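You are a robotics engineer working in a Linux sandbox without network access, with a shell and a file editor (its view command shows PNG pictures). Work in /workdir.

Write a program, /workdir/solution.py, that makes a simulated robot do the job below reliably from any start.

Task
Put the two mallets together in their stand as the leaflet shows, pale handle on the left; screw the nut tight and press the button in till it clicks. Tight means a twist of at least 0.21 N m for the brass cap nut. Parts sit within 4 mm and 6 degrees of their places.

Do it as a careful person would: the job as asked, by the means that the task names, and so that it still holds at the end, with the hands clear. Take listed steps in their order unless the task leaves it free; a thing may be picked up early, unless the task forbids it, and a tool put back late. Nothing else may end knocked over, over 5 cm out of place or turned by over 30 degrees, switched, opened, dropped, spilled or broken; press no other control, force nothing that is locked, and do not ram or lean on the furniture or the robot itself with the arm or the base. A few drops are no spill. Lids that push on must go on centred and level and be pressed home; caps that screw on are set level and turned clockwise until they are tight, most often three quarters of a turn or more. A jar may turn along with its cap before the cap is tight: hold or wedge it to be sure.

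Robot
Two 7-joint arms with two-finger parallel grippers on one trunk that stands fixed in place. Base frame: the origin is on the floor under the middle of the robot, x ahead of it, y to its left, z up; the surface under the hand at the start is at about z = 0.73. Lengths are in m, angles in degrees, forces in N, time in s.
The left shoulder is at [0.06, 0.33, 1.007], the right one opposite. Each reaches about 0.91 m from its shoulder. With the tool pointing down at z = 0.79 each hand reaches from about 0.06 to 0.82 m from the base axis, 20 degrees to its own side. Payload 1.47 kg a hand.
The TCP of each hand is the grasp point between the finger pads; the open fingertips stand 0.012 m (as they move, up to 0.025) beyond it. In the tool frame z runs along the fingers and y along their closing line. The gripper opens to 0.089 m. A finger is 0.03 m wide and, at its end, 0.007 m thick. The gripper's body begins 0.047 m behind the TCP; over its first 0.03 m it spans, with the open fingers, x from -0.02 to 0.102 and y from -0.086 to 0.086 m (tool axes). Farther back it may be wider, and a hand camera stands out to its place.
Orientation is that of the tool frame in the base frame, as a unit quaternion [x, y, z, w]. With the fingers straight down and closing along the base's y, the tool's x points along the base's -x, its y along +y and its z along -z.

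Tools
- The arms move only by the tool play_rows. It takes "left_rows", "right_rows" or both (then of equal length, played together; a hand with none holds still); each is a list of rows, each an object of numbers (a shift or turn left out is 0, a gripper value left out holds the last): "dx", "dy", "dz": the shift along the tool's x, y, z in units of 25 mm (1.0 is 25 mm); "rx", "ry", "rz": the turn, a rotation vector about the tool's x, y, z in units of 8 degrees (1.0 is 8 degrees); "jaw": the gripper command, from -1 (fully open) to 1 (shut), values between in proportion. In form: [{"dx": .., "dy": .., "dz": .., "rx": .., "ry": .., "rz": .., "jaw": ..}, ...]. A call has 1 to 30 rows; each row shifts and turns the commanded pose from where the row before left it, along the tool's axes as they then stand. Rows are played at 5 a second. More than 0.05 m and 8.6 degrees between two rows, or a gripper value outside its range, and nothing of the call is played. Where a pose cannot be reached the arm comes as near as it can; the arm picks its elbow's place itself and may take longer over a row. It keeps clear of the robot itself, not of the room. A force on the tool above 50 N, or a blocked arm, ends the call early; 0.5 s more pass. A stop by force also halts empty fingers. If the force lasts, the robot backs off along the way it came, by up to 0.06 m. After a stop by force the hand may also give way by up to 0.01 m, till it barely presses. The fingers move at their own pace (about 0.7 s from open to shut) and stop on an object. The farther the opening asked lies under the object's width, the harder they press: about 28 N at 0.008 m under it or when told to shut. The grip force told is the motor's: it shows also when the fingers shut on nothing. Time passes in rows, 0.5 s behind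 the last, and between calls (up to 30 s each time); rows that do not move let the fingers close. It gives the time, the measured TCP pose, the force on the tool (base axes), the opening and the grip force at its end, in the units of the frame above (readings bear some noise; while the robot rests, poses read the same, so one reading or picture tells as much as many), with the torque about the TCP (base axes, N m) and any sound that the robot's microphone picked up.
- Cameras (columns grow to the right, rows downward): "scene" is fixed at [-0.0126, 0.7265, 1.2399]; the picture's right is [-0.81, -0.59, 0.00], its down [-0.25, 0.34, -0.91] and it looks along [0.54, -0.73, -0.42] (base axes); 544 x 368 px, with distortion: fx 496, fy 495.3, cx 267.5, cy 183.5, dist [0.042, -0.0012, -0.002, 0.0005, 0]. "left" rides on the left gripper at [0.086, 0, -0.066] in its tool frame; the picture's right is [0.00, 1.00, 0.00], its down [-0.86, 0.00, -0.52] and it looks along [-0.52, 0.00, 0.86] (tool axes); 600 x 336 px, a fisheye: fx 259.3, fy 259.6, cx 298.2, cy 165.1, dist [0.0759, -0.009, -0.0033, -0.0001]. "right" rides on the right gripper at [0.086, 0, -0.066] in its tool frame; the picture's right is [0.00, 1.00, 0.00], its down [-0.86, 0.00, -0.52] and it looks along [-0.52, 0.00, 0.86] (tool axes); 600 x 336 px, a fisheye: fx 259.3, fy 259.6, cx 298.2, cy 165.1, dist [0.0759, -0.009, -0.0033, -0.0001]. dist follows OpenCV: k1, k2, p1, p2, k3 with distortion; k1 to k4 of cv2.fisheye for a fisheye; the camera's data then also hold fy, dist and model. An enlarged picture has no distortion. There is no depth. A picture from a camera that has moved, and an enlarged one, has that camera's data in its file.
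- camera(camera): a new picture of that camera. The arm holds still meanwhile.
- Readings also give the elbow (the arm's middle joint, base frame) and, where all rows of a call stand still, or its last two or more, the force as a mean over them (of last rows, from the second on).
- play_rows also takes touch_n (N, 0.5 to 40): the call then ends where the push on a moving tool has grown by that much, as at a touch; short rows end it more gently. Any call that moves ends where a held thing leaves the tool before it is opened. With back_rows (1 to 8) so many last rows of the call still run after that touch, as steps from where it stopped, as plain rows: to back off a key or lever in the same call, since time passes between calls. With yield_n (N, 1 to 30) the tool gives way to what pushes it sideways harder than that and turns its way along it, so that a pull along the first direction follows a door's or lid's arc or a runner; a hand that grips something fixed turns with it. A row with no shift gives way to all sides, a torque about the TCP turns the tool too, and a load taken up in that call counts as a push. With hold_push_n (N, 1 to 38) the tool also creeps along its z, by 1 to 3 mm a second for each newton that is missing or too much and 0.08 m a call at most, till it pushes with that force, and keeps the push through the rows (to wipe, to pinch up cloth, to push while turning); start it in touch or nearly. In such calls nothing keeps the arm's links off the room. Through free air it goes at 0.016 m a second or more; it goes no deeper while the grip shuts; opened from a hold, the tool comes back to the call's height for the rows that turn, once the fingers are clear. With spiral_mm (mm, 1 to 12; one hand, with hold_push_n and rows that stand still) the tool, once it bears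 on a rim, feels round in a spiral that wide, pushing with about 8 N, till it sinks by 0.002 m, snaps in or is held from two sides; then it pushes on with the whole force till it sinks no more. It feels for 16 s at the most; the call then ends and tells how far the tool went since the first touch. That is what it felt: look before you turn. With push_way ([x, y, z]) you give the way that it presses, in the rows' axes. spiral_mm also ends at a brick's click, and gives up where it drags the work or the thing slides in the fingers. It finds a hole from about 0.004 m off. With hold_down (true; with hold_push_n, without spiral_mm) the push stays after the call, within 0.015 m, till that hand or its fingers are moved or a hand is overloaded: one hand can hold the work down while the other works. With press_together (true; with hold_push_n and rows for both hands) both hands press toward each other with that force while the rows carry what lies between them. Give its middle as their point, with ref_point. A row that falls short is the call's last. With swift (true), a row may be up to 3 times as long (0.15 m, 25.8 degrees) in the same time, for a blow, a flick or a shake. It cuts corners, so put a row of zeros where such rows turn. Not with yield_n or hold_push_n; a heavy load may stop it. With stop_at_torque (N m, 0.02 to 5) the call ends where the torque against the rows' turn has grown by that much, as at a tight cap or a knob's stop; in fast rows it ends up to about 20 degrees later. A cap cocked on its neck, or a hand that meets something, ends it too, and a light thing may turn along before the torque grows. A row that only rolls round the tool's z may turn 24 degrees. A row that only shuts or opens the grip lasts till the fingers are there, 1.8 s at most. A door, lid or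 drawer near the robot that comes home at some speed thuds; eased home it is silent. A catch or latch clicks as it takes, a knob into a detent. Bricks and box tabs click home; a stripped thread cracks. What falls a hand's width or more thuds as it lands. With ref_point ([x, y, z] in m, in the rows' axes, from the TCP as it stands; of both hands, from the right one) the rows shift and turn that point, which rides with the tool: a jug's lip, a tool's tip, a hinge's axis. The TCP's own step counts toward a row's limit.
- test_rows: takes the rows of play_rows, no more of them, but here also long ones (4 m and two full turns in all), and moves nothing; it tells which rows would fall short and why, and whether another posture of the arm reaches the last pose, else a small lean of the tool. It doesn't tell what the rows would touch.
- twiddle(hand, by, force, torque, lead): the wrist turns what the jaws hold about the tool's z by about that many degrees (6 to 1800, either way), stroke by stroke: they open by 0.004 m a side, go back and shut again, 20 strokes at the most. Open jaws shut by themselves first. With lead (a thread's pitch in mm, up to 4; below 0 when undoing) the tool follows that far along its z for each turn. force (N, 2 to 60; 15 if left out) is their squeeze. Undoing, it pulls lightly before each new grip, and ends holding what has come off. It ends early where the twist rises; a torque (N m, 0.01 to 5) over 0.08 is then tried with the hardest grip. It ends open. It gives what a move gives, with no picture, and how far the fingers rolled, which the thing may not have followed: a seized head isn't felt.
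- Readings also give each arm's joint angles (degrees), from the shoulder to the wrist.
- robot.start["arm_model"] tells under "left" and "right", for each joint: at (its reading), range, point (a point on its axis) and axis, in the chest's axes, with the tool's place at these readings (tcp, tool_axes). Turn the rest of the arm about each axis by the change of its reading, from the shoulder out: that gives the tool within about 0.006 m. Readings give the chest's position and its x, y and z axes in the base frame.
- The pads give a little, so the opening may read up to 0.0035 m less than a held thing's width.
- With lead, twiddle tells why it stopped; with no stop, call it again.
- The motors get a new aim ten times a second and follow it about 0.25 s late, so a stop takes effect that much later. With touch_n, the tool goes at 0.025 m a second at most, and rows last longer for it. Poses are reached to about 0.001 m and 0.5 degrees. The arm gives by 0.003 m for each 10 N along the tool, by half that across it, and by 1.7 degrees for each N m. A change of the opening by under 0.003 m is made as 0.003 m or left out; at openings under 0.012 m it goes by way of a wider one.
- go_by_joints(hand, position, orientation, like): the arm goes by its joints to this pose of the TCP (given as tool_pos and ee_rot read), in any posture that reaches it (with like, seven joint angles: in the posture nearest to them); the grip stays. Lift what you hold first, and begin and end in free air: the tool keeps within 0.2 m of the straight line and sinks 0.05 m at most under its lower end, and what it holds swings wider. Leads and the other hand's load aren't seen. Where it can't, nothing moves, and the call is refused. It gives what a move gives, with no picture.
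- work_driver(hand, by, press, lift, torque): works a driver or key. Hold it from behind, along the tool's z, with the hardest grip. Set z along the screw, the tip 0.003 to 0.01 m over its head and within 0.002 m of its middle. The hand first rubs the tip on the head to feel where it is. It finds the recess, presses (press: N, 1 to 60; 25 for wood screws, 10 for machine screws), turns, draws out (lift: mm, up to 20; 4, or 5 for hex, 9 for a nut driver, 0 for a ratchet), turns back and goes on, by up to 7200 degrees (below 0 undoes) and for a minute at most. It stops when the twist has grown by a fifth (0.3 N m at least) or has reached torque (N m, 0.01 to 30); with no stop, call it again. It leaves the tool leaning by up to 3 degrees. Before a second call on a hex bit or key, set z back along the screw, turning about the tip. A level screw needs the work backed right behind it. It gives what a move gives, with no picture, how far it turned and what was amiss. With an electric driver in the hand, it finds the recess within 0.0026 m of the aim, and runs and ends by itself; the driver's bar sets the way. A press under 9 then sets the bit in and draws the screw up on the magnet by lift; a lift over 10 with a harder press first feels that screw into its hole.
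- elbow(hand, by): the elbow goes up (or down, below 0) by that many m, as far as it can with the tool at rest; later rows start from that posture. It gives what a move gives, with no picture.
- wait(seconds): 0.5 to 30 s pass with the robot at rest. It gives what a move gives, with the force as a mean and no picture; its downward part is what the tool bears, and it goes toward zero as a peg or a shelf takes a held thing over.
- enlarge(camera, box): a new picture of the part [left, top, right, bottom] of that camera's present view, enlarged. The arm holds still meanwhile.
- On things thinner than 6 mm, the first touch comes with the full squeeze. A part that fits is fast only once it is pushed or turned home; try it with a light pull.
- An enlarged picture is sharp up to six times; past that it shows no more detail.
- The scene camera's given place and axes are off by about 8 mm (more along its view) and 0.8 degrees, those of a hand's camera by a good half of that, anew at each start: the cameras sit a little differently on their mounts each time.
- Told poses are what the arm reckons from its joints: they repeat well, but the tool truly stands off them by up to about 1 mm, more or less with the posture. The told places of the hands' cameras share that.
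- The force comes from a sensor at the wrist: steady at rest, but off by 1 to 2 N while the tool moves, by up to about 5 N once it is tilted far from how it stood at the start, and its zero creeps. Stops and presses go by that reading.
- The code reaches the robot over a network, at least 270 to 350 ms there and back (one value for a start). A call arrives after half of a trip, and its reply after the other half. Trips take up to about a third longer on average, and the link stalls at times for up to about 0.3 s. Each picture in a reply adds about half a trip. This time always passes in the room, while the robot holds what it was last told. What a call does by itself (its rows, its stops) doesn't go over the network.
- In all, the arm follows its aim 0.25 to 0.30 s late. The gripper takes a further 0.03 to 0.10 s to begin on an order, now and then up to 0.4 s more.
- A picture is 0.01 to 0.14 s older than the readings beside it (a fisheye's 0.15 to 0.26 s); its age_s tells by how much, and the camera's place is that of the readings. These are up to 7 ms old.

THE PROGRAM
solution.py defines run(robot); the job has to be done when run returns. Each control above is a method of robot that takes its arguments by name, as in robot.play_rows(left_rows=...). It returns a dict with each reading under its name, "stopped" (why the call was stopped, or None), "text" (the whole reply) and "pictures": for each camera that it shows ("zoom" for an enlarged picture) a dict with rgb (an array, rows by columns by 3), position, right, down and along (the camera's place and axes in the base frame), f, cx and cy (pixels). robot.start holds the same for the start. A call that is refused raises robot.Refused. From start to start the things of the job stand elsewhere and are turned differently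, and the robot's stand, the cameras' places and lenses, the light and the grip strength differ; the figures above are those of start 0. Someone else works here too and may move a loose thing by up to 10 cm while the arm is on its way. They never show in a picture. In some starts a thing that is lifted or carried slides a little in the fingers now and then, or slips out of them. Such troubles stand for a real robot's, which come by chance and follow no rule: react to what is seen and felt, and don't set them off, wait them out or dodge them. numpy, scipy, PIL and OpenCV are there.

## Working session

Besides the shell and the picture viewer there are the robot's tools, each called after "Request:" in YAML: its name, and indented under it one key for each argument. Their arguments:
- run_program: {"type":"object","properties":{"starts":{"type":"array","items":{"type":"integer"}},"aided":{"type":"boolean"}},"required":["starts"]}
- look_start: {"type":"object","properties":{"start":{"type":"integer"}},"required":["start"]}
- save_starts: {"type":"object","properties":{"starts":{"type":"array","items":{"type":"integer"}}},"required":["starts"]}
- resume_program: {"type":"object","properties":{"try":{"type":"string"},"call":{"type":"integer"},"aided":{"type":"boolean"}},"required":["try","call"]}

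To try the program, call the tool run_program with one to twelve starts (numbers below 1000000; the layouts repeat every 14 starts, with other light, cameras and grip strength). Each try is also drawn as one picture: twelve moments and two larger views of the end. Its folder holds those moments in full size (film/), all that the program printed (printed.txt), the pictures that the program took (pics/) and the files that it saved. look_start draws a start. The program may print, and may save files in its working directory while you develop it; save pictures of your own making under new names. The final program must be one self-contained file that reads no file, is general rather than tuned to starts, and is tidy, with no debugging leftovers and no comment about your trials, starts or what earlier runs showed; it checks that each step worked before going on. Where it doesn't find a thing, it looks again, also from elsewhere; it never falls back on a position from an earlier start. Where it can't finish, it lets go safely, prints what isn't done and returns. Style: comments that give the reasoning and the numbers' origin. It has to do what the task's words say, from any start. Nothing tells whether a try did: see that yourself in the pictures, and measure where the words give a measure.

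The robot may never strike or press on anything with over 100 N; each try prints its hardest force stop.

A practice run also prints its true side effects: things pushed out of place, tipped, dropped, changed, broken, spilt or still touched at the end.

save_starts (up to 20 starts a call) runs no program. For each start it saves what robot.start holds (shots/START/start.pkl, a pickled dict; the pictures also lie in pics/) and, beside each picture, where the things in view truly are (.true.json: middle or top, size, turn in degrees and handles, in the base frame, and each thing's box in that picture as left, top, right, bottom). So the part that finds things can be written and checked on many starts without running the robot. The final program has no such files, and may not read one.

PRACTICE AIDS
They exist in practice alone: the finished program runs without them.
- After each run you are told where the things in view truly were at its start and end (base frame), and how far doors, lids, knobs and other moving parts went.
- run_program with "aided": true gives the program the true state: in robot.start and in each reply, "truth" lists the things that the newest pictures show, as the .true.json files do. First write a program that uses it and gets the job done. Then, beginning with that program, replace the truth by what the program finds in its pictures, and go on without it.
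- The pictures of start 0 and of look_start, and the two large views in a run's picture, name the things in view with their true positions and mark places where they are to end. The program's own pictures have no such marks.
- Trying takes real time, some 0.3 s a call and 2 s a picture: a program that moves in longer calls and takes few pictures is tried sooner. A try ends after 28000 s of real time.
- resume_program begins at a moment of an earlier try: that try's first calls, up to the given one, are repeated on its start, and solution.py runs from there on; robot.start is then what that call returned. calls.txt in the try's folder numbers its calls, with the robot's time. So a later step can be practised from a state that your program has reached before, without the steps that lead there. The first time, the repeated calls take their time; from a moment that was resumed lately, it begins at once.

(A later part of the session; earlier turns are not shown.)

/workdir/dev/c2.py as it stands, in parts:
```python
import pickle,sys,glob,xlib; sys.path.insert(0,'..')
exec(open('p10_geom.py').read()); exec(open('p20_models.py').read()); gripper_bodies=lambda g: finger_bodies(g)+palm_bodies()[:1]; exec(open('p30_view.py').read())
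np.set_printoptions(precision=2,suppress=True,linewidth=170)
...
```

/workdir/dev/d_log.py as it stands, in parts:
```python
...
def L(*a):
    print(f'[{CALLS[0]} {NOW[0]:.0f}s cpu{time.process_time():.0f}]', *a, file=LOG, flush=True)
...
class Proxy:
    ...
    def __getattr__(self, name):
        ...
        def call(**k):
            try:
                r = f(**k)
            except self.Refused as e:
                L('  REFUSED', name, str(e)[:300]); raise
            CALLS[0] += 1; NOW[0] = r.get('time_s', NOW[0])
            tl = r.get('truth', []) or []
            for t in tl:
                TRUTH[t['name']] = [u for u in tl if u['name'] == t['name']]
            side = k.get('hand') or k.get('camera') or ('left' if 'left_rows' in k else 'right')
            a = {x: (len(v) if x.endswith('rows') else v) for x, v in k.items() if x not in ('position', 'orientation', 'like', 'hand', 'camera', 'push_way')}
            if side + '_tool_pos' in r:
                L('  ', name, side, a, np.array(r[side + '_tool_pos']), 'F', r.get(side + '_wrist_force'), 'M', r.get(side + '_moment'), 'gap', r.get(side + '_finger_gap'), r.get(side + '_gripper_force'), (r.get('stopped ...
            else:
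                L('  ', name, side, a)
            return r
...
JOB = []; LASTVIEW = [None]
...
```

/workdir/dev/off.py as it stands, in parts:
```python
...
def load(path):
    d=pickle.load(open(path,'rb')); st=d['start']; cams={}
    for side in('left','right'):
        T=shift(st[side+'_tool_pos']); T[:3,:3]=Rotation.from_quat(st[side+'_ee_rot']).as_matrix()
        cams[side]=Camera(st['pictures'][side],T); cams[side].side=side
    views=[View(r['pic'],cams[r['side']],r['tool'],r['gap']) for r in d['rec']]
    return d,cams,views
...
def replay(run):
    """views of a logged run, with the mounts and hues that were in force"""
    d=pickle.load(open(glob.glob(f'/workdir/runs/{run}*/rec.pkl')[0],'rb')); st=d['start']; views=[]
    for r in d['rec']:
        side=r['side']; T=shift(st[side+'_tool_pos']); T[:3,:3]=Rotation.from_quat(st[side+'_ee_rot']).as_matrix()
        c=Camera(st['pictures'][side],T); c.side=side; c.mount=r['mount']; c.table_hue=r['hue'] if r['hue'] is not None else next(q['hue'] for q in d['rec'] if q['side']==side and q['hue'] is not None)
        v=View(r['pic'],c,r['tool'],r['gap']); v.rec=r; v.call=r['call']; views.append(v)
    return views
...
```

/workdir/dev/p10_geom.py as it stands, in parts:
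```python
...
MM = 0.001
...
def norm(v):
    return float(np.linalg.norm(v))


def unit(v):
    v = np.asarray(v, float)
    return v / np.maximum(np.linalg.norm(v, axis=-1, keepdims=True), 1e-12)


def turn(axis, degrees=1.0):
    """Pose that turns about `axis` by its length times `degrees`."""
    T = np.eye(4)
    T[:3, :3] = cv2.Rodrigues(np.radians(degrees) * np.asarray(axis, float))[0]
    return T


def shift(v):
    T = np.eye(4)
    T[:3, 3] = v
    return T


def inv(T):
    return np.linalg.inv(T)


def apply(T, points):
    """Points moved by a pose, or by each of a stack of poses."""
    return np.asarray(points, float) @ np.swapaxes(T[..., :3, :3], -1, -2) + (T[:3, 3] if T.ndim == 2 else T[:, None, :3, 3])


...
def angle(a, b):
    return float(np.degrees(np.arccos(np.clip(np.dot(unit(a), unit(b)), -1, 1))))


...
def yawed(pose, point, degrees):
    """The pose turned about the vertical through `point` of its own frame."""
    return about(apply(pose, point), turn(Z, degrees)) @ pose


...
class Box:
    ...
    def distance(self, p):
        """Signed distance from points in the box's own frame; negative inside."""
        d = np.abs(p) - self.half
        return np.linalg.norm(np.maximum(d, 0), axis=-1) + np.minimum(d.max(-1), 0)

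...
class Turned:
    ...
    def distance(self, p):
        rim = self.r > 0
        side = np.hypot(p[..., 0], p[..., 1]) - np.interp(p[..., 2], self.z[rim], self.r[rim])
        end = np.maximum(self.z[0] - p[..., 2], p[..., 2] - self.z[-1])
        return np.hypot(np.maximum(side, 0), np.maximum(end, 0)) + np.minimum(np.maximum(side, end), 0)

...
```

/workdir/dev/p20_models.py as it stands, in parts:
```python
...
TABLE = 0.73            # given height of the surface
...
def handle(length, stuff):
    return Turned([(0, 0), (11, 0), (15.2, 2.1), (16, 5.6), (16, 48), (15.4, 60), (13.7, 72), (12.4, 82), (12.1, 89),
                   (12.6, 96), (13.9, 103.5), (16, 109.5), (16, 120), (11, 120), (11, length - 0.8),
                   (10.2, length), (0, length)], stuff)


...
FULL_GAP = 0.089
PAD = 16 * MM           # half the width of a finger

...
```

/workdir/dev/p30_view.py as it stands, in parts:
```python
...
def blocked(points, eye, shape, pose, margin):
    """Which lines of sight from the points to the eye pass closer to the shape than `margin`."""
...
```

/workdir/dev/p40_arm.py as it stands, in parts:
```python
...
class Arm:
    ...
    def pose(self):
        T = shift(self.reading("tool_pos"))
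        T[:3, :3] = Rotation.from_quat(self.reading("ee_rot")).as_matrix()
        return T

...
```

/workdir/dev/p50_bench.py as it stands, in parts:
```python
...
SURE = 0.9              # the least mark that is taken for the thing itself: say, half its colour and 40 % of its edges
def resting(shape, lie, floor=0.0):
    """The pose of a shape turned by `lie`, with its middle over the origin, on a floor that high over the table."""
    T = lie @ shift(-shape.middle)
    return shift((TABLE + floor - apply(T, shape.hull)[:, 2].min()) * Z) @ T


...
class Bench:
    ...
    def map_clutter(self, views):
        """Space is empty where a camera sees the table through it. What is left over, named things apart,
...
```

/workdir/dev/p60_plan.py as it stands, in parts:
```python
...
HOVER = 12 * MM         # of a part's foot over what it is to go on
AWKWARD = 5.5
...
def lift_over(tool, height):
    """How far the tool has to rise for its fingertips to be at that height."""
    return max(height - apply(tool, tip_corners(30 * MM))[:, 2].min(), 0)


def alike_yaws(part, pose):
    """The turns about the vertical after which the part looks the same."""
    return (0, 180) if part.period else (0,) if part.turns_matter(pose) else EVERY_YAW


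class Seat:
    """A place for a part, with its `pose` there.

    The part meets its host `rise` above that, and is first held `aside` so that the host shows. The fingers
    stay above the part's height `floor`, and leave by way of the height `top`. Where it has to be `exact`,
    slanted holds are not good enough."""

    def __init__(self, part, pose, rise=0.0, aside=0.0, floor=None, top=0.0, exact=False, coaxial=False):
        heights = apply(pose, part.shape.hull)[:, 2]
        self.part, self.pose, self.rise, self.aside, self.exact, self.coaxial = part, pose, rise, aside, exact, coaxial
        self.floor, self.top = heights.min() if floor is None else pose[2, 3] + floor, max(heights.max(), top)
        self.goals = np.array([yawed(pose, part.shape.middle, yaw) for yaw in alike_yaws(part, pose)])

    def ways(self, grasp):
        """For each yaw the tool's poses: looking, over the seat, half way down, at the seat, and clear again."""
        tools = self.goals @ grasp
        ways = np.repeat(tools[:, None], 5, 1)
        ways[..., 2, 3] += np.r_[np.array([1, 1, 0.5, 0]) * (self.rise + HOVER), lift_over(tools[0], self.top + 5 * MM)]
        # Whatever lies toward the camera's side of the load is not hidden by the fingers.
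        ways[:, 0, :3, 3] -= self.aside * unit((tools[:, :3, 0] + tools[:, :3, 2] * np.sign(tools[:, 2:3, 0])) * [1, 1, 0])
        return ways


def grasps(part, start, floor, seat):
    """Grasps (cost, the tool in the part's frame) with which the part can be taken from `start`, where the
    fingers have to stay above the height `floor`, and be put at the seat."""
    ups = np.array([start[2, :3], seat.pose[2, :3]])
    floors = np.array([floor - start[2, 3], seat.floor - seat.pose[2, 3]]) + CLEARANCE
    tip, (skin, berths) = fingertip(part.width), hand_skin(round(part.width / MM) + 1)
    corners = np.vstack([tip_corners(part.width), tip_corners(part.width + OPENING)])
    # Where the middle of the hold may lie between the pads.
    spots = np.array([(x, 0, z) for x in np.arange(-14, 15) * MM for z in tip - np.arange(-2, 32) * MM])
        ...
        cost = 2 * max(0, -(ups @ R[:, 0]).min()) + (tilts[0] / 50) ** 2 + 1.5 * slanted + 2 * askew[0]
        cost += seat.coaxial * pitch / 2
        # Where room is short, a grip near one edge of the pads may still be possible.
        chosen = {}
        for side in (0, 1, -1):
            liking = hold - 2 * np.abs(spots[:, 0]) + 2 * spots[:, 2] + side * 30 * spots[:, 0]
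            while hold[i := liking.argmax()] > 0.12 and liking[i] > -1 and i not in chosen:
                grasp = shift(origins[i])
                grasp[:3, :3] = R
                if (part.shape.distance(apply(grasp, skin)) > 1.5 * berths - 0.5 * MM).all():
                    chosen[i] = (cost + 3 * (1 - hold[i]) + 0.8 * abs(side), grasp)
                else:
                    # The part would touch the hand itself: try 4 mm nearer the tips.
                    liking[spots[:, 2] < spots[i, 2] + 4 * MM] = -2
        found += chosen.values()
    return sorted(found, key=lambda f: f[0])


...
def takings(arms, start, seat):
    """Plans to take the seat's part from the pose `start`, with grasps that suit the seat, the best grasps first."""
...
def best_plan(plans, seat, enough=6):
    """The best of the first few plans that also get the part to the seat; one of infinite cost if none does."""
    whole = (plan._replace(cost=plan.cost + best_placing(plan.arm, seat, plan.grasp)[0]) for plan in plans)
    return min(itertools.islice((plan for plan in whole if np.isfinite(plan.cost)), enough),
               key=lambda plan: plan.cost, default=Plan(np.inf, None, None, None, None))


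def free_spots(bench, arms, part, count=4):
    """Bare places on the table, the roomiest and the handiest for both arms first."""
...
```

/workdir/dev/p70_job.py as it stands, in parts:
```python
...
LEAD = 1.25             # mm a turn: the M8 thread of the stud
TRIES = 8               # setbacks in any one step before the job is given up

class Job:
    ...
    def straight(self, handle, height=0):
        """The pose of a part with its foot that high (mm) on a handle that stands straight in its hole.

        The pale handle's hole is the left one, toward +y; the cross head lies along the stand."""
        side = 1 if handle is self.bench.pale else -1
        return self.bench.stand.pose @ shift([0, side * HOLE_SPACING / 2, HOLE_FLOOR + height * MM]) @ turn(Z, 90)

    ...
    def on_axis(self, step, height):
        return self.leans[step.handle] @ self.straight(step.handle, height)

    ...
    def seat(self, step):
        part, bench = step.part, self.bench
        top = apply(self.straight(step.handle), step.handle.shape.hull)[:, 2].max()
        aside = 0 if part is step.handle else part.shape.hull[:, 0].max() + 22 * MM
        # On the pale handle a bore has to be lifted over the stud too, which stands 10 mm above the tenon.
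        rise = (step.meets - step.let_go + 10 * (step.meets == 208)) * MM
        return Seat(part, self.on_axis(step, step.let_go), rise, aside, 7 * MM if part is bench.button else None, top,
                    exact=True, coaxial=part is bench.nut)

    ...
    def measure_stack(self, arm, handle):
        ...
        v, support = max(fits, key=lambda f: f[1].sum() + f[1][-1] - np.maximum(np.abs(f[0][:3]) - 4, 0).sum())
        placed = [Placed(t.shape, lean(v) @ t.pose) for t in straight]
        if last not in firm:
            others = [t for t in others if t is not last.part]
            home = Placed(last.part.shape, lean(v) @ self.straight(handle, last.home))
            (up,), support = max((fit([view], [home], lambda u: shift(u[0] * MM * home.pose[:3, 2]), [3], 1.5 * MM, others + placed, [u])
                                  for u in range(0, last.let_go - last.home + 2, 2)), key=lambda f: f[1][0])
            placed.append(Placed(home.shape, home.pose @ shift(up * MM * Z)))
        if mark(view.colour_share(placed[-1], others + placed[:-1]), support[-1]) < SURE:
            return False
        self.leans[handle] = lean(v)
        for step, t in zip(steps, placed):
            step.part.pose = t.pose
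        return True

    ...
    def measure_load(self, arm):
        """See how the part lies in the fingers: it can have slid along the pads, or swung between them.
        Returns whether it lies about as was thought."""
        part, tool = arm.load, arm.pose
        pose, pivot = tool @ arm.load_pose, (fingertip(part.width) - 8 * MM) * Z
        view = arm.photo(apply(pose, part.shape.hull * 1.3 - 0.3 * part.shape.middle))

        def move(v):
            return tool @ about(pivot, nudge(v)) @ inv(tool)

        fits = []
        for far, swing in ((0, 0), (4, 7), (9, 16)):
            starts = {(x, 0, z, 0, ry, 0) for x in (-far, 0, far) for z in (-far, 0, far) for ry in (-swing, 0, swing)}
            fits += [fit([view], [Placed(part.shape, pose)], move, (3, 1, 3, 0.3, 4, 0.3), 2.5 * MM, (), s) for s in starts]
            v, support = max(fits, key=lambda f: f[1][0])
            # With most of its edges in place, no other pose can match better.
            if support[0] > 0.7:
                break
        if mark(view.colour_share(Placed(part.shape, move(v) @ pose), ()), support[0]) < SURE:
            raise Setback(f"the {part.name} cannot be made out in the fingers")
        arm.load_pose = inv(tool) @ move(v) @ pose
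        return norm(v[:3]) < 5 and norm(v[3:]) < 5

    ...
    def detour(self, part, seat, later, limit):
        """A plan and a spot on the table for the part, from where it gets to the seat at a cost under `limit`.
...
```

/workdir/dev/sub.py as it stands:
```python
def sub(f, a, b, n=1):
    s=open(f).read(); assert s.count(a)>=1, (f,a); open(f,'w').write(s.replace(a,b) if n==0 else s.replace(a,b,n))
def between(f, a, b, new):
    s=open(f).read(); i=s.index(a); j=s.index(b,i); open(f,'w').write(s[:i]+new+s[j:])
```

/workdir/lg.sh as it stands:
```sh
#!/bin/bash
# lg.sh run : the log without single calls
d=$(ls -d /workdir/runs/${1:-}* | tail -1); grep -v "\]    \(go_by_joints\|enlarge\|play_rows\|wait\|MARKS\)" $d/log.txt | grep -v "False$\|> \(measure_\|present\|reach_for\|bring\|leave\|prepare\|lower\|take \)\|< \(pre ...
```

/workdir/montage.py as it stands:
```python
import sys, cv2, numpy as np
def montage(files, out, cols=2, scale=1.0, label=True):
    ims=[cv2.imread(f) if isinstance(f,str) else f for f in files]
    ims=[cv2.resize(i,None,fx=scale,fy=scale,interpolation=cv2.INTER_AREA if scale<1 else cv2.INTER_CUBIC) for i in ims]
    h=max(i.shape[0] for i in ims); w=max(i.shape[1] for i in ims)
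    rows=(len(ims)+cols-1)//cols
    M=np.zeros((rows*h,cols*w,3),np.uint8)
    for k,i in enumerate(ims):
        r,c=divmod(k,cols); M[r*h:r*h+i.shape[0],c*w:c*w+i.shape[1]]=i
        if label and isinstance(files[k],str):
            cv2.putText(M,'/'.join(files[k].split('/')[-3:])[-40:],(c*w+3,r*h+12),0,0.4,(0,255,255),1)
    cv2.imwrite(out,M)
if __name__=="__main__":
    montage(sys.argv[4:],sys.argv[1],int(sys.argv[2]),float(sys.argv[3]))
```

```bash
/workdir/lg.sh 020_start0 | grep -v "withdraw\|free_hands\|> attempt" | awk '/do dark head/{p=1} p' | grep -v "\] \(pale handle\|brown handle\|first fer\|second fer\|fittings\|cross head\|button\) ((" | head -75
```

```text
[136 284s] > do dark head
[136 284s] < prepare plan(0.26 left tilt 0 at [-0. 0. 54.1])
[142 297s] EXAMINE dark head mark 0.00 (c0.00 e0.03) moved [-8.9 -2.7 -0. ] err [10. 46.5 0.3] tilt 0
[142 297s] < SETBACK reach_for the dark head is not where it was seen
[142 297s] > inspect
[146 306s] STACK pale handle False mark 0.11 (c0.03 e0.12) [ 3.7 1.7 -2.6 0.6 -1.4 0. ] [0.47 0.86 0.12] [] lean [-0.5 0.24] err [134.1 190.8 141.6] tilt 0
[146 306s] > unmount dark head
[147 306s] STACK pale handle True mark 1.40 (c0.69 e0.70) [ 1.6 0.6 -1.9 0.2 -0.2 -0. ] [0.63 0.7 ] [] lean [-0.2 -0.21] err [ 0.4 -0.2 -2.3] tilt 0
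[148 306s] STACK brown handle True mark 1.38 (c0.65 e0.73) [ 0.7 0.3 -2. 0.1 0.1 -0. ] [0.58 0.73] [] lean [ 0.12 -0.16] err [ 0.4 -0.4 -2.4] tilt 0
[148 306s] > take_stock
[162 334s] fittings block (([ 0.5268, -0.2349, 0.7398]), 95, 0, ' err [-0.2 0.1 -0.2] tilt 0')
[162 334s] first ferrule (([0.6254, 0.1298, 0.8627]), 90, 0, ' err [ 0.4 -0.2 -2.3] tilt 0')
[162 334s] second ferrule (([0.6254, 0.0096, 0.8626]), 90, 0, ' err [ 0.4 -0.4 -2.4] tilt 0')
[162 334s] dark head (([ 0.4881, -0.0601, 0.7671]), 0, 0, ' err [-0.9 -0.1 0.1] tilt 0')
[162 334s] cap nut (([ 0.5295, -0.26 , 0.7586]), 0, 0, ' err [ 0.5 -0. 0.6] tilt 0')
[162 334s] > do dark head
[162 334s] < prepare plan(0.25 left tilt 0 at [ 0. -0. 54.1])
[165 350s] EXAMINE dark head mark 1.14 (c0.49 e0.66) moved [ 1.7 -0.5 0.1] err [ 0.7 -0.6 0.2] tilt 0
[172 364s] LOAD dark head mark 1.16 (c0.53 e0.64) [ 0.3 0.4 0.4 -0.5 0.1 -0. ] 55 err [ 0.1 -0.7 -0.8] tilt 1
[173 364s] STACK pale handle True mark 1.17 (c0.45 e0.75) [ 0.8 -0.5 -0.5 -0.1 -0.1 -0. ] [0.63 0.75] [] lean [-0.04 0.02] err [-0.2 -0.8 -0.9] tilt 0
[180 383s] < lower 0.0018
[183 386s] STACK pale handle True mark 1.12 (c0.50 e0.64) [ 0.8 -1.1 0.2 -0.1 -0.2 -0. ] [0.45 0. 0.64] [] lean [-0.14 0.07] err [ 0.6 -1.3 0.1] tilt 0
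[183 386s] > do cap nut
[183 386s] > detour cap nut seat(cap nut [0.6245 0.1287 0.9538]) <class 'contextlib.nullcontext'> inf
[183 386s] < detour (plan(1.84 right tilt 0 at [ 0. -0. 27.6]), seat(cap nut [0.464 0.04 0.73 ]))
[188 402s] EXAMINE cap nut mark 1.40 (c0.87 e0.56) moved [-1.6 1.7 0.1] err [-1. 1.6 0.6] tilt 0
[196 415s] < SETBACK take the right arm was stopped in row 4 (right hand): the held thing left the tool; the commanded pose is now the measured one
[197 416s] > inspect
[203 429s] STACK pale handle False mark 0.07 (c0.01 e0.15) [ 0.4 0. -1.1 0.3 0. -0. ] [0.77 0.78 0.72] [1.7] lean [-0.14 0.07] err [ 95.5 387.8 197.3] tilt 0
[203 429s] > unmount cap nut
[204 429s] STACK pale handle True mark 1.03 (c0.39 e0.68) [ 0.2 0.3 -1.5 0.3 0. -0. ] [0.58 0.78 0.68] [] lean [ 0.06 -0.28] err [ 0.5 -0.8 -1.6] tilt 0
[205 429s] STACK brown handle True mark 1.38 (c0.65 e0.74) [ 1.1 0.5 -2.1 0.1 0.1 -0. ] [0.58 0.74] [] lean [ 0.11 -0.17] err [ 0.7 -0.2 -2.5] tilt 0
[205 429s] > take_stock
[219 457s] fittings block (([ 0.5271, -0.2352, 0.7398]), 96, 0, ' err [ 0.1 -0.2 -0.2] tilt 0')
[219 457s] first ferrule (([0.6244, 0.1294, 0.8632]), 90, 0, ' err [-0.6 -0.6 -1.8] tilt 0')
[219 457s] second ferrule (([0.6257, 0.0098, 0.8625]), 90, 0, ' err [ 0.7 -0.2 -2.5] tilt 0')
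[219 457s] dark head (([0.6245, 0.1292, 0.9074]), 90, 0, ' err [ 0.5 -0.8 -1.6] tilt 0')
[219 457s] cap nut (([ 0.5286, -0.2589, 0.7585]), 0, 0, ' err [-0.4 0.1 0.5] tilt 0')
[219 457s] > do cap nut
[219 457s] > detour cap nut seat(cap nut [0.6245 0.129 0.9522]) <class 'contextlib.nullcontext'> inf
[219 457s] < detour (plan(1.84 right tilt 0 at [ 0. -0. 27.6]), seat(cap nut [0.456 0.128 0.73 ]))
[223 483s] EXAMINE cap nut mark 1.36 (c0.86 e0.54) moved [-1.3 1.5 -0.1] err [-1.6 1.6 0.5] tilt 0
[227 491s] < SETBACK take the right arm was stopped in row 3 (right hand): the held thing left the tool; the commanded pose is now the measured one
[228 492s] > inspect
[233 503s] STACK pale handle False mark 0.06 (c0.01 e0.15) [-0.4 0.1 -1. 0.2 0.1 -0. ] [0.75 0.79 0.71] [1.7] lean [ 0.06 -0.28] err [ 96.5 387. 195.7] tilt 0
[233 503s] > unmount cap nut
[234 503s] STACK pale handle True mark 1.01 (c0.38 e0.68) [-0.1 0.3 -1.2 0.2 0. -0. ] [0.58 0.78 0.68] [] lean [ 0.05 -0.28] err [ 0.2 -0.8 -1.3] tilt 0
[235 503s] STACK brown handle True mark 1.40 (c0.66 e0.74) [ 1. 0.6 -1.9 0.1 0.1 0. ] [0.59 0.74] [] lean [ 0.1 -0.17] err [ 0.6 -0.2 -2.3] tilt 0
[235 503s] > take_stock
[249 533s] fittings block (([ 0.5268, -0.2346, 0.7398]), 96, 0, ' err [-0.2 0.4 -0.2] tilt 0')
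[249 533s] first ferrule (([0.6241, 0.1294, 0.8634]), 90, 0, ' err [-0.9 -0.6 -1.6] tilt 0')
[249 533s] second ferrule (([0.6256, 0.0098, 0.8627]), 90, 0, ' err [ 0.6 -0.2 -2.3] tilt 0')
[249 533s] dark head (([0.6242, 0.1292, 0.9077]), 90, 0, ' err [ 0.2 -0.8 -1.3] tilt 0')
[249 533s] cap nut (([ 0.5274, -0.2574, 0.7585]), 0, 0, ' err [-0.6 0.6 0.5] tilt 0')
[249 533s] > do cap nut
[249 533s] > detour cap nut seat(cap nut [0.6242 0.1289 0.9524]) <class 'contextlib.nullcontext'> inf
[249 533s] < detour (plan(1.85 right tilt 0 at [-0. 0. 27.6]), seat(cap nut [ 0.456 -0.008 0.73 ]))
[253 559s] EXAMINE cap nut mark 1.39 (c0.87 e0.56) moved [-1. 1.2 0.1] err [-1.6 1.9 0.6] tilt 0
[257 567s] > put_down right seat(cap nut [ 0.456 -0.008 0.73 ])
[260 571s] LOAD cap nut mark 1.48 (c0.78 e0.70) [-0.9 -0.8 -0.1 0.8 -1.7 0. ] 28 err [-2.4 1.4 -0.3] tilt 0
[263 579s] < lower -0.0006
[265 582s] < prepare plan(2.16 left tilt 0 at [ 0. -0. 28.6])
[265 582s] > screw_nut cap nut plan(2.16 left tilt 0 at [ 0. -0. 28.6])
[271 596s] EXAMINE cap nut mark 1.63 (c0.88 e0.75) moved [ 2.4 -1.7 0.3] err [-0.4 -0.6 0.3] tilt 0
[276 606s] < SETBACK present the left arm was stopped: stopped (left hand): the held thing left the tool; the commanded pose is now the measured one
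[277 608s] > inspect
[281 616s] STACK pale handle False mark 0.06 (c0.01 e0.15) [-0.2 -0.4 -1. 0.3 0.1 -0. ] [0.74 0.78 0.71] [1.7] lean [ 0.05 -0.28] err [ 75.2 88.9 216. ] tilt 180
[281 616s] > unmount cap nut
[282 616s] STACK pale handle True mark 1.02 (c0.38 e0.69) [ 0. 0.1 -1.1 0.3 0. -0. ] [0.57 0.78 0.69] [] lean [ 0.05 -0.29] err [ 0.3 -1. -1.3] tilt 0
[283 616s] STACK brown handle True mark 1.38 (c0.65 e0.74) [ 1. 0.4 -1.8 0.1 0. -0. ] [0.59 0.74] [] lean [ 0.07 -0.16] err [ 0.5 -0.3 -2.2] tilt 0
[283 616s] > take_stock
[297 643s] fittings block (([ 0.5272, -0.2347, 0.7399]), 96, 0, ' err [ 0.2 0.3 -0.1] tilt 0')
[297 643s] first ferrule (([0.6243, 0.1292, 0.8635]), 90, 0, ' err [-0.7 -0.8 -1.5] tilt 0')
[297 643s] second ferrule (([0.6255, 0.0097, 0.8628]), 90, 0, ' err [ 0.5 -0.3 -2.2] tilt 0')
[297 643s] dark head (([0.6243, 0.129 , 0.9077]), 90, 0, ' err [ 0.3 -1. -1.3] tilt 0')
```

```bash
cd /workdir/runs/020_start0; grep "^\[\(19[2-6]\|22[4-7]\|25[4-8]\|27[2-6]\) " log.txt | grep "play_rows\|go_by" | sed 's/  */ /g; s/ cpu[0-9]*//' | cut -c1-150; /workdir/lg.sh 020_start0 | grep -A4 "cap nut ((" | tail -12;  /workdir/lg.sh 020_start12 | grep -v "withdraw\|free_hands\|> attempt" | grep -v "\] \(pale handle\|brown handle\|first fer\|second fer\|fittings\|dark head\|cap nut\|button\) ((" | grep -v "EXAMINE\|< lower" | head -70
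```

```text
[192 409s] play_rows right {'right_rows': 1} [ 0.528 -0.259 0.7772] F [0.6, 1.0, 0.0] M [-0.15, 0.09, 0.01] gap 0.0439 0.0 
[193 410s] play_rows right {'right_rows': 1} [ 0.5277 -0.2577 0.7782] F [0.4, 0.9, 0.0] M [-0.13, 0.09, 0.01] gap 0.0439 0.1 
[194 411s] play_rows right {'right_rows': 1} [ 0.5282 -0.2585 0.7769] F [0.6, 1.2, 0.2] M [-0.18, 0.11, 0.01] gap 0.0439 0.1 
[195 413s] play_rows right {'right_rows': 1} [ 0.5282 -0.2585 0.777 ] F [0.6, 1.3, 0.1] M [-0.15, 0.13, 0.01] gap 0.0295 27.0 
[196 415s] play_rows right {'right_rows': 4} [ 0.5278 -0.2588 0.8382] F [0.8, 0.7, 0.1] M [-0.1, 0.13, 0.0] gap 0.0 21.0 stopped in row 4 (right hand)
[224 484s] play_rows right {'right_rows': 1} [ 0.5272 -0.2575 0.8377] F [0.4, 1.1, 0.5] M [-0.16, 0.08, 0.0] gap 0.0444 0.1 
[225 488s] play_rows right {'right_rows': 4, 'touch_n': 5} [ 0.5278 -0.2576 0.7776] F [0.7, 1.2, 0.6] M [-0.17, 0.11, -0.01] gap 0.0444 0.1 
[226 489s] play_rows right {'right_rows': 1} [ 0.5279 -0.2577 0.7778] F [0.5, 0.9, 0.5] M [-0.18, 0.07, -0.01] gap 0.0295 27.7 
[227 491s] play_rows right {'right_rows': 3} [ 0.5269 -0.2572 0.838 ] F [0.8, 1.0, 0.4] M [-0.13, 0.12, -0.01] gap 0.0 20.1 stopped in row 3 (right ha
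[254 561s] play_rows right {'right_rows': 1} [ 0.5268 -0.2564 0.8376] F [0.5, 1.0, 0.9] M [-0.13, 0.09, 0.0] gap 0.0439 0.1 
[255 564s] play_rows right {'right_rows': 3, 'touch_n': 5} [ 0.5264 -0.2561 0.7776] F [0.9, 0.9, 0.9] M [-0.13, 0.14, 0.0] gap 0.0439 0.1 
[256 565s] play_rows right {'right_rows': 1} [ 0.5262 -0.2561 0.7776] F [0.7, 1.0, 0.9] M [-0.14, 0.12, 0.0] gap 0.0295 28.2 
[257 567s] play_rows right {'right_rows': 4} [ 0.5265 -0.2557 0.8373] F [0.6, 0.9, -0.4] M [-0.13, 0.1, 0.0] gap 0.0295 27.9 
[258 570s] go_by_joints right {} [ 0.5314 -0.1205 0.8747] F [0.7, 1.0, 0.2] M [-0.12, 0.13, 0.0] gap 0.0295 27.9 
[272 598s] play_rows left {'left_rows': 1} [ 0.459 -0.0103 0.8186] F [-0.1, -0.1, 0.3] M [0.02, -0.02, 0.0] gap 0.0439 0.0 
[273 601s] play_rows left {'left_rows': 4, 'touch_n': 5} [ 0.4582 -0.0105 0.7581] F [-0.4, -0.2, 0.2] M [0.04, -0.07, 0.01] gap 0.0439 0.1 
[274 603s] play_rows left {'left_rows': 1} [ 0.4581 -0.0104 0.7578] F [-0.4, -0.2, 0.3] M [0.03, -0.06, 0.01] gap 0.0293 27.8 
[275 604s] play_rows left {'left_rows': 4} [ 0.4585 -0.0107 0.8177] F [-0.2, 0.0, -0.8] M [0.0, -0.03, 0.0] gap 0.0293 27.8 
[276 606s] go_by_joints left {} [0.5491 0.0483 0.9711] F [-0.5, -0.4, 0.1] M [0.08, -0.08, 0.02] gap 0.0 22.1 stopped (left hand): the held thing left
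--
[348 800s] cap nut (([0.5484, 0.0404, 0.7382]), -180, 180, ' err [-0.6 0.4 0.2] tilt 180')
[348 800s] cross head (([ 0.6911, -0.3459, 0.7536]), 8, 0, ' err [0.1 1.1 0.6] tilt 0')
[348 800s] button (([ 0.4512, -0.2141, 0.7426]), 0, 0, ' err [-0.8 -1.1 0.6] tilt 0')
[348 800s] > do cap nut
[348 800s] > detour cap nut seat(cap nut [0.6244 0.1289 0.9526]) <class 'contextlib.nullcontext'> inf
--
[365 848s] cap nut (([0.548 , 0.0401, 0.7381]), -180, 180, ' err [-1. 0.1 0.1] tilt 180')
[365 848s] cross head (([ 0.6909, -0.346 , 0.7537]), 7, 0, ' err [-0.1 1. 0.7] tilt 0')
[365 848s] button (([ 0.4511, -0.2144, 0.7425]), 0, 0, ' err [-0.9 -1.4 0.5] tilt 0')
[365 848s] > do cap nut
[365 848s] > detour cap nut seat(cap nut [0.624 0.1289 0.9526]) <class 'contextlib.nullcontext'> inf
[0 0s] > survey
[26 53s] > take_stock
[42 84s] fittings block (([ 0.5777, -0.1333, 0.7399]), 84, 0, ' err [ 0.7 -0.3 -0.1] tilt 0')
[42 84s] first ferrule (([ 0.5847, -0.062 , 0.7571]), 0, 0, ' err [ 0.7 -1. 0.1] tilt 0')
[42 84s] second ferrule (([ 0.5799, -0.1115, 0.757 ]), 0, 0, ' err [ 0.9 -0.5 -0. ] tilt 0')
[42 84s] cross head (([ 0.837 , -0.1531, 0.7531]), 143, 0, ' err [-0. -1.1 0.1] tilt 0')
[42 84s] < prepare plan(0.53 left tilt 15 at [-12.9 -0. 52.4])
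[42 84s] < prepare plan(4.37 right tilt 60 at [-19.9 -0. 27. ])
[42 84s] < prepare plan(2.82 right tilt 30 at [-18.8 -0. 34.4])
[42 84s] > do pale handle
[42 84s] < prepare plan(1.64 left tilt 0 at [-148. -0. 17.4])
[56 136s] LOAD pale handle mark 1.34 (c0.72 e0.62) [-4. -0.2 -0.1 -0. -0.1 0.1] 55 err [ 0.5 -2. -0.4] tilt 0
[66 151s] STACK pale handle True mark 1.41 (c0.86 e0.58) [ 0.1 -1. 0.1 0. -0. 0. ] [0.58] [] lean [-0.09 -0.03] err [ 0.5 -2.1 -0.3] tilt 0
[66 151s] > do brown handle
[66 151s] < prepare plan(1.48 left tilt 0 at [-148. -0. 17.4])
[80 178s] LOAD brown handle mark 1.26 (c0.68 e0.59) [-0.7 -0.4 -0.7 0. 0.1 0.2] 55 err [ 0.1 -1.9 -0.2] tilt 0
[90 195s] STACK brown handle True mark 1.26 (c0.67 e0.59) [ 0.1 -1.3 0.4 0. -0. -0. ] [0.59] [] lean [-0.1 0.01] err [ 0.1 -2.4 -0. ] tilt 0
[90 195s] > do first ferrule
[90 195s] < prepare plan(3.72 left tilt 45 at [-16.9 -0. 26.9])
[101 224s] LOAD first ferrule mark 1.48 (c0.65 e0.84) [-2. -0.5 1.2 0.1 0.7 0.2] 1 err [ 0.6 -2.3 0.1] tilt 0
[102 224s] STACK pale handle True mark 1.29 (c0.79 e0.53) [-0. -1.2 -0.1 -0. -0.1 0. ] [0.53] [] lean [-0.15 0.03] err [ 0.3 -2.2 -0.5] tilt 0
[112 242s] STACK pale handle True mark 1.35 (c0.57 e0.80) [-0. -1.8 0.2 -0.2 -0.1 -0. ] [0.48 0.8 ] [] lean [-0.13 0.2 ] err [ 0.3 -1.5 -0.3] tilt 0
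[112 242s] > do second ferrule
[112 242s] < prepare plan(2.36 left tilt 15 at [-9.8 -0. 28.7])
[126 267s] LOAD second ferrule mark 1.46 (c0.66 e0.81) [ 0. 0.6 -0.5 0.1 0.2 0. ] 1 err [ 0.5 -1.6 -0.5] tilt 0
[127 267s] STACK brown handle True mark 1.32 (c0.73 e0.60) [-0.2 -1.2 0. -0. -0. -0. ] [0.6] [] lean [-0.07 0.06] err [-0.1 -2.2 -0.3] tilt 0
[137 282s] STACK brown handle True mark 1.10 (c0.42 e0.73) [ 0.8 -1.5 -0.2 -0.1 -0.3 0. ] [0.59 0.73] [] lean [-0.38 0.16] err [ 0.3 -1.3 -0.6] tilt 0
[137 282s] > do dark head
[137 282s] < prepare plan(0.53 left tilt 15 at [-12.9 -0. 52.4])
[148 304s] LOAD dark head mark 1.04 (c0.37 e0.73) [ 0.5 -0.1 -1.9 0. -0.1 0. ] 1 err [ 0.5 -1.2 -0.1] tilt 1
[149 304s] STACK pale handle True mark 1.53 (c0.71 e0.82) [-0.1 -1.7 0. -0.2 -0.1 -0. ] [0.71 0.82] [] lean [-0.13 0.23] err [ 0.2 -1.3 -0.4] tilt 0
[159 321s] STACK pale handle True mark 1.28 (c0.63 e0.65) [ 1.4 -0.6 0.7 -0. -0.2 0. ] [0.48 0. 0.65] [] lean [-0.23 0.05] err [ 1.3 -1.5 0.6] tilt 0
[159 321s] > do cap nut
[159 321s] < prepare plan(3.81 left tilt 2 at [-0.2 -0. 28.6])
[159 321s] > screw_nut cap nut plan(3.81 left tilt 2 at [-0.2 -0. 28.6])
[174 346s] LOAD cap nut mark 1.42 (c0.71 e0.71) [-0.6 1.1 2.4 -0. -2.2 0. ] 1 err [-1. -1. -1.1] tilt 0
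[174 346s] > steady right pale handle
[185 367s] LOAD cap nut mark 1.43 (c0.72 e0.71) [-1.1 -1.4 -0.8 0.3 0.2 0. ] 1 err [-0.1 -0.6 -0.5] tilt 2
[186 367s] STACK pale handle True mark 1.47 (c0.77 e0.70) [ 0.9 -1.8 0.7 0.2 0.3 0. ] [0.44 0. 0.7 ] [] lean [ 0.28 -0.21] err [ 0.2 -1.5 -0.5] tilt 1
[191 402s] twiddle left {'by': 360, 'force': 15, 'torque': 0.3, 'lead': (1.25)} [0.7265 0.2276 0.9827] F [-0.3, 0.2, -0.3] M [-0.04, -0.06, -0.02] gap 0.0443 0.0 360.0
[193 466s] twiddle left {'by': 900, 'force': 15, 'torque': 0.3, 'lead': (1.25)} [0.7239 0.2286 0.9739] F [-0.5, 0.2, -0.1] M [-0.05, -0.08, -0.01] gap 0.0443 0.1 900.0
[195 527s] twiddle left {'by': 900, 'force': 15, 'torque': 0.3, 'lead': (1.25)} [0.7248 0.23 0.9759] F [-0.4, 0.0, -0.1] M [-0.02, -0.05, -0.01] gap 0.0443 0.1 900.0
[197 553s] twiddle left {'by': 900, 'force': 15, 'torque': 0.3, 'lead': (1.25)} [0.7282 0.2283 0.9783] F [-0.3, 0.3, -0.2] M [-0.06, -0.05, -0.02] gap 0.0443 0.0 the twist at the wrist rose to the tor
[201 558s] STACK pale handle True mark 1.27 (c0.70 e0.57) [ 0.3 -0.9 0.3 -0.1 -0.1 0. ] [0.7 0. 0.64] [0.2] lean [-0.14 0.07] err [ 0.4 -1.7 0.7] tilt 0
[201 558s] > do cross head
[201 558s] < prepare plan(4.35 right tilt 60 at [-19.9 -0. 27. ])
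[220 597s] LOAD cross head mark 1.45 (c0.88 e0.59) [-8. -0.1 6.1 -0. 2. 0.5] 55 err [ 0. 0.1 -2.2] tilt 1
[222 602s] LOAD cross head mark 1.45 (c0.88 e0.60) [ 2.9 -0.1 -0.9 -0.1 -0.1 -0.3] 55 err [ 0.3 -0.5 -1.3] tilt 1
[223 602s] STACK brown handle False mark 0.00 (c0.00 e0.00) [0. 0. 0. 0. 0. 0.] [0. 0.] [] lean [-0.38 0.16] err [ 0.3 -1.3 -0.6] tilt 0
[223 602s] < SETBACK bring the brown handle does not show as it should
[223 602s] > put_back right
[226 615s] > put_here right
[229 621s] > inspect
[236 634s] STACK pale handle True mark 1.16 (c0.63 e0.54) [-1.8 -0.2 -0.9 0.2 0.1 0. ] [0.49 0.76 0.7 ] [-0.3] lean [ 0.07 -0.18] err [-1. -1.9 -1. ] tilt 0
[237 634s] STACK brown handle False mark 0.28 (c0.11 e0.17) [-0.4 -0.6 -1.1 -0.1 -0.3 -1.1] [0.57 0.88 0.17] [] lean [-0.38 0.16] err [-111.9 259.8 141.4] tilt 0
[237 634s] > unmount cross head
[238 634s] STACK brown handle True mark 1.41 (c0.67 e0.74) [ 0.1 -0.8 -1.8 0. 0. -0. ] [0.66 0.74] [] lean [-0.04 0.02] err [ 0.1 -0.9 -2.2] tilt 0
[238 634s] > take_stock
[257 674s] fittings block (([ 0.578 , -0.1332, 0.7401]), 84, 0, ' err [ 1. -0.2 0.1] tilt 0')
[257 674s] first ferrule (([0.7238, 0.2284, 0.8637]), 90, 0, ' err [-1.2 -1.6 -1.3] tilt 0')
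[257 674s] second ferrule (([0.7251, 0.1081, 0.8628]), 90, 0, ' err [ 0.1 -0.9 -2.2] tilt 0')
[257 674s] cross head (([ 0.8374, -0.1528, 0.7532]), 143, 0, ' err [ 0.4 -0.8 0.2] tilt 0')
[257 674s] > do cross head
[257 674s] < prepare plan(4.36 right tilt 60 at [-19.9 -0. 27. ])
[274 723s] LOAD cross head mark 1.46 (c0.88 e0.61) [-2.2 -0.3 2.9 -0.1 0.2 -0. ] 55 err [ 0.1 -0.6 -1.4] tilt 0
[275 723s] STACK brown handle False mark 0.00 (c0.00 e0.00) [0. 0. 0. 0. 0. 0.] [0. 0.] [] lean [-0.04 0.02] err [ 0.1 -0.9 -2.2] tilt 0
[275 723s] < SETBACK bring the brown handle does not show as it should
[275 723s] > put_back right
[278 739s] > put_here right
[281 745s] > inspect
```

```bash
cd /workdir/runs/020_start12; /workdir/lg.sh 020_start12 | grep "SETBACK\|cross head ((\|LOAD cross\|prepare\|detour" | tail -24; grep -B3 -A1 "REFUSED" log.txt | cut -c1-200; python3 /workdir/montage.py /tmp/m.png 3 0.6 ov0220.png ov0223.png ov0275.png
cd /workdir/dev; cat > t21.py <<'EOF'
from off import *
V=replay('020_start0'); v=V[-1]; st=pickle.load(open(glob.glob('/workdir/runs/020_start0/rec.pkl')[0],'rb'))['start']
class R: start=st
job=Job(R); b=job.bench
for t in b.things:
    if t.name!='cradle': t.pose=v.rec['poses'][t.name]
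b.map_clutter(V[-5:]); job.mounted={b.pale,b.brown,*b.ferrules,b.head}
nut=b.nut; print(nut.pose)
for lie in nut.lies:
    rest=resting(nut.shape,lie); g=grasps(nut,nut.pose,TABLE,Seat(nut,rest)); print(len(g),[(round(c,2),round(angle(-(nut.pose@x)[:3,2],Z))) for c,x in g][:10])
    pl=list(itertools.islice(takings(job.arms,nut.pose,Seat(nut,rest)),10)); print([round(p.cost,2) for p in pl])
print(free_spots(b,job.arms,nut))
EOF
python3 t21.py | sed 's/np.float64//g'
```

```text
[274 723s] LOAD cross head mark 1.46 (c0.88 e0.61) [-2.2 -0.3 2.9 -0.1 0.2 -0. ] 55 err [ 0.1 -0.6 -1.4] tilt 0
[275 723s] < SETBACK bring the brown handle does not show as it should
[306 791s] cross head (([ 0.838 , -0.1531, 0.7531]), 142, 0, ' err [-0. -1.1 0.1] tilt 0')
[306 791s] < prepare plan(4.39 right tilt 60 at [-19.9 -0. 27. ])
[320 837s] LOAD cross head mark 1.46 (c0.88 e0.61) [-1.2 0.1 0.2 0.5 0. 0.1] 55 err [-0.1 0.1 -1.4] tilt 1
[321 837s] < SETBACK bring the brown handle does not show as it should
[324 855s] < SETBACK put_back the right arm was stopped: stopped (right hand): the held thing left the tool; the commanded pose is now the measured one
[353 912s] cross head (([ 0.7054, -0.1529, 0.753 ]), 172, 0, ' err [ 0.4 0.1 -0. ] tilt 0')
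[353 912s] > detour cross head seat(cross head [0.7251 0.1081 0.8697]) <class 'contextlib.nullcontext'> 4.6690
[353 912s] < detour (plan(1.40 right tilt 0 at [-0. 0. 28.5]), seat(cross head [0.584 0.056 0.73 ]))
[369 968s] LOAD cross head mark 1.42 (c0.84 e0.60) [-1.1 0.1 2.8 -0.5 1. 0.1] 55 err [-0.6 0.5 -0.9] tilt 1
[377 983s] < prepare plan(4.01 right tilt 60 at [-19.9 -0. 27. ])
[389 1009s] < SETBACK present the right arm refused a call: it found no way there; nothing moved
[420 1071s] cross head (([0.5861, 0.0556, 0.753 ]), 1, 0, ' err [ 1.1 -0.4 -0. ] tilt 0')
[420 1071s] < prepare plan(4.07 right tilt 60 at [-19.9 -0. 28. ])
[437 1121s] LOAD cross head mark 1.48 (c0.88 e0.62) [ 0.7 -0.1 1. 0.4 0.4 0.2] 55 err [ 0.3 -0.2 -1.8] tilt 0
[438 1121s] < SETBACK bring the brown handle does not show as it should
[472 1195s] cross head (([0.586 , 0.0549, 0.753 ]), 1, 0, ' err [ 1. -1.1 -0. ] tilt 0')
[472 1195s] < prepare plan(4.07 right tilt 60 at [-19.9 -0. 28. ])
[489 1243s] LOAD cross head mark 1.47 (c0.88 e0.61) [-0.6 0.1 0.4 0.2 0.6 -0.1] 55 err [ 0.1 0. -1.5] tilt 0
[490 1243s] < SETBACK bring the brown handle does not show as it should
[523 1317s] cross head (([0.5861, 0.0558, 0.753 ]), 1, 0, ' err [ 1.1 -1.2 -0. ] tilt 0')
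[523 1317s] < prepare plan(4.06 right tilt 60 at [-19.9 -0. 28. ])
[533 1359s] < SETBACK present the right arm was stopped: stopped (right hand): the held thing left the tool; the commanded pose is now the measured one
[388 1005s cpu205] > bring right cross head
[388 1005s cpu205] > present right seat(cross head [0.7251 0.1081 0.8697])
[389 1009s cpu207]    go_by_joints right {} [0.5863 0.079  1.0203] F [1.0, -0.9, -3.5] M [0.11, -0.25, 0.12] gap 0.0461 27.5   
[389 1009s cpu207]   REFUSED go_by_joints it found no way there; nothing moved
[389 1009s cpu207] < SETBACK present the right arm refused a call: it found no way there; nothing moved
[[-1.      0.      0.      0.5484]
 [-0.      1.     -0.0001  0.0404]
 [-0.     -0.0001 -1.      0.7467]
 [ 0.      0.      0.      1.    ]]
0 []
[]
14 [((0.3), 0), ((1.1), 0), ((2.11), 15), ((2.3), 0), ((3.1), 0), ((3.22), 15), ((3.52), 15), ((3.97), 30), ((4.63), 15), ((4.7), 30)]
[(0.95), (1.36), (1.42), (1.57), (2.42), (2.39), (2.61), (2.56), (3.42), (3.38)]
24 [((0.3), 0), ((0.3), 0), ((0.75), 15), ((1.1), 0), ((1.1), 0), ((1.1), 0), ((1.1), 0), ((1.14), 30), ((1.27), 15), ((1.59), 15)]
[(0.95), (0.9), (0.95), (0.91), (1.75), (1.68), (1.42), (1.37), (1.42), (1.57)]
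[array([ 0.456, -0.032,  0.   ]), array([0.464, 0.024, 0.   ]), array([0.464, 0.08 , 0.   ]), array([0.464, 0.136, 0.   ])]
```

View /tmp/m.png

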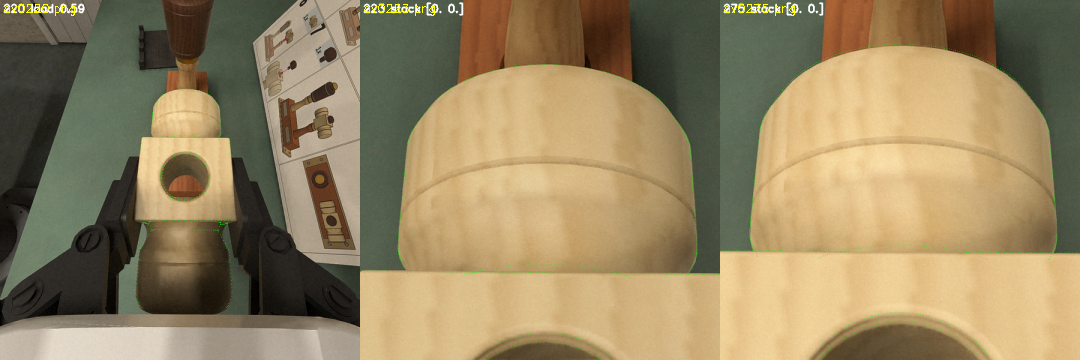

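```bash
cd /workdir/dev; python3 - <<'EOF'
from sub import *
f='p60_plan.py'
between(f,'class Seat:','def grasps(','''class Seat:
    """A place for a part, with its `pose` there.

    The part meets its host `rise` above that, and is first held aside so that the `host`'s tip shows. The
    fingers stay above the part's height `floor`, and leave by way of the height `top`. Where it has to be
    `exact`, slanted holds are not good enough."""

    def __init__(self, part, pose, rise=0.0, host=None, floor=None, top=0.0, exact=False, coaxial=False):
        heights = apply(pose, part.shape.hull)[:, 2]
        self.part, self.pose, self.rise, self.host, self.exact, self.coaxial = part, pose, rise, host, exact, coaxial
        self.floor, self.top = heights.min() if floor is None else pose[2, 3] + floor, max(heights.max(), top)
        self.goals = np.array([yawed(pose, part.shape.middle, yaw) for yaw in alike_yaws(part, pose)])

    def ways(self, grasp):
        """For each yaw the tool's poses: looking, over the seat, half way down, at the seat, and clear again."""
        tools = self.goals @ grasp
        ways = np.repeat(tools[:, None], 5, 1)
        ways[..., 2, 3] += np.r_[np.array([1, 1, 0.5, 0]) * (self.rise + HOVER), lift_over(tools[0], self.top + 5 * MM)]
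        if self.host is not None:
            # What lies toward the camera's side of the load is not hidden by the fingers. Go back from there
            # until the load does not hide it either, with 8 mm to spare.
            ahead = unit((tools[:, :3, 0] + tools[:, :3, 2] * np.sign(tools[:, 2:3, 0])) * [1, 1, 0])
            asides = self.part.shape.hull[:, 0].max() + np.arange(22, 100, 10) * MM
            hidden = blocked(self.host + np.outer(asides - 19 * MM, ahead[0]), apply(ways[0, 0], EYE),
                             self.part.shape, ways[0, 0] @ inv(grasp), 0)
            ways[:, 0, :3, 3] -= asides[hidden.argmin()] * ahead
        return ways


''')
sub(f,'''                grasp[:3, :3] = R
                if (part.shape.distance(apply(grasp, skin)) > 1.5 * berths - 0.5 * MM).all():
''','''                grasp[:3, :3] = R
                if min((apply(T @ grasp, skin)[:, 2] - berths).min() for T in (start, seat.pose)) < TABLE:
                    break
                if (part.shape.distance(apply(grasp, skin)) > 1.5 * berths - 0.5 * MM).all():
''')
sub('p20_models.py','''PAD = 16 * MM ''','''EYE = np.array([0.086, 0, -0.066])      # the hand camera's given place in the tool frame
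PAD = 16 * MM ''')
f='p70_job.py'
between(f,"        top = apply(self.straight(step.handle)","        # On the pale handle a bore","""        tip = apply(self.on_axis(step, 0), step.handle.shape.hull[:, 2].max() * Z)
""")
sub(f,"""        return Seat(part, self.on_axis(step, step.let_go), rise, aside, 7 * MM if part is bench.button else None, top,
                    exact=True, coaxial=part is bench.nut)""","""        return Seat(part, self.on_axis(step, step.let_go), rise, None if part is step.handle else tip,
                    7 * MM if part is bench.button else None, tip[2], exact=True, coaxial=part is bench.nut)""")
sub(f,"support[-1]) < SURE:","support[-1]) < SHOWS:")
sub(f,"support[0]) < SURE:","support[0]) < SHOWS:")
sub(f,"TRIES = 8               #","SHOWS = 0.7             # the least mark for a part that is expected in a place; an empty place gets under 0.3\nTRIES = 12              #")
sub('d_log.py',"L('  REFUSED', name, str(e)[:300]); raise","L('  REFUSED', name, str(e)[:300], {x: np.round(v, 3).tolist() for x, v in k.items() if x in ('position', 'orientation', 'like')}, [np.round(np.degrees(a.q)) for a in JOB[0].arms]); raise")
EOF
cat >> off.py <<'EOF'
def job_at(run, call, mounted=None):
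    V=[v for v in replay(run) if v.call<=call]; v=V[-1]; st=pickle.load(open(glob.glob(f'/workdir/runs/{run}*/rec.pkl')[0],'rb'))['start']
    class R: start=st
    job=Job(R); b=job.bench
    for t in b.things:
        if t.name!='cradle': t.pose=v.rec['poses'][t.name]
    job.mounted={s.part for s in job.steps if s.part.pose is not None and norm((s.part.pose-job.straight(s.handle,s.home))[:3,3])<0.015}
    job.done=set(job.mounted)
    return job,b,V
EOF
cat > t21.py <<'EOF'
from off import *
job,b,V=job_at('020_start0',1000); b.map_clutter(V[-5:])
def show(p): return (round(float(p.cost),2),p.arm and p.arm.side,p.way is not None and round(angle(p.way[-1][:3,2],-Z)), p.grasp is not None and np.round(inv(p.grasp)[:3,3]*1000))
for part in (b.nut,b.button,b.head,b.ferrules[0],b.cross):
  step=next(s for s in job.steps if s.part is part); keep=part.pose
  for lie in part.lies[1:]:
    later=[s for s in job.steps[job.steps.index(step):]]; saved=[s.part.pose for s in later]
    for s in later: s.part.pose=None
    part.pose=shift([0.52,-0.06,0])@turn(Z,40)@resting(part.shape,lie); line=[part.name,round(angle(lie[:3,2],Z))]; t=time.time()
    for k in range(4):
        seat=job.seat(step); plan=best_plan(takings(job.arms,part.pose,seat),seat)
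        mv=plan.cost>AWKWARD and job.detour(part,seat,contextlib.nullcontext,plan.cost-1)
        if not mv: line.append(('final',show(plan))); break
        part.pose=mv[1].pose; line.append((show(mv[0]),round(angle(part.pose[:3,2],Z))))
    print(*line,f'{time.time()-t:.0f}s',flush=True)
    for s,p in zip(later,saved): s.part.pose=p
EOF
python3 t21.py | sed 's/np.float64//g; s/array//g'
```

```text
cap nut 90 ('final', (inf, None, False, False)) 8s
cap nut 180 ((4.36, 'right', 30, ([-4.,  0., 20.])), 90) ('final', (inf, None, False, False)) 19s
button 55 ('final', (1.61, 'left', 20, ([-27.,  -0.,  22.]))) 1s
button 90 ('final', (3.1, 'left', 0, ([26.,  0., 17.]))) 0s
button 180 ('final', (inf, None, False, False)) 4s
dark head 86 ('final', (2.89, 'left', 4, ([50.,  0., 14.]))) 2s
dark head 180 ((3.14, 'right', 30, ([-25.,   0., -26.])), 86) ('final', (0.66, 'right', 4, ([-50.,  -0.,  14.]))) 2s
first ferrule 90 ('final', (3.98, 'left', 0, ([18.,  0., 17.]))) 0s
cross head 90 ('final', (4.47, 'right', 30, ([-20.,  -0.,  27.]))) 2s
cross head 90 ((3.0, 'left', 15, ([-0., 23.,  7.])), 90) ('final', (3.23, 'right', 15, ([-22.,  -0.,  28.]))) 3s
```

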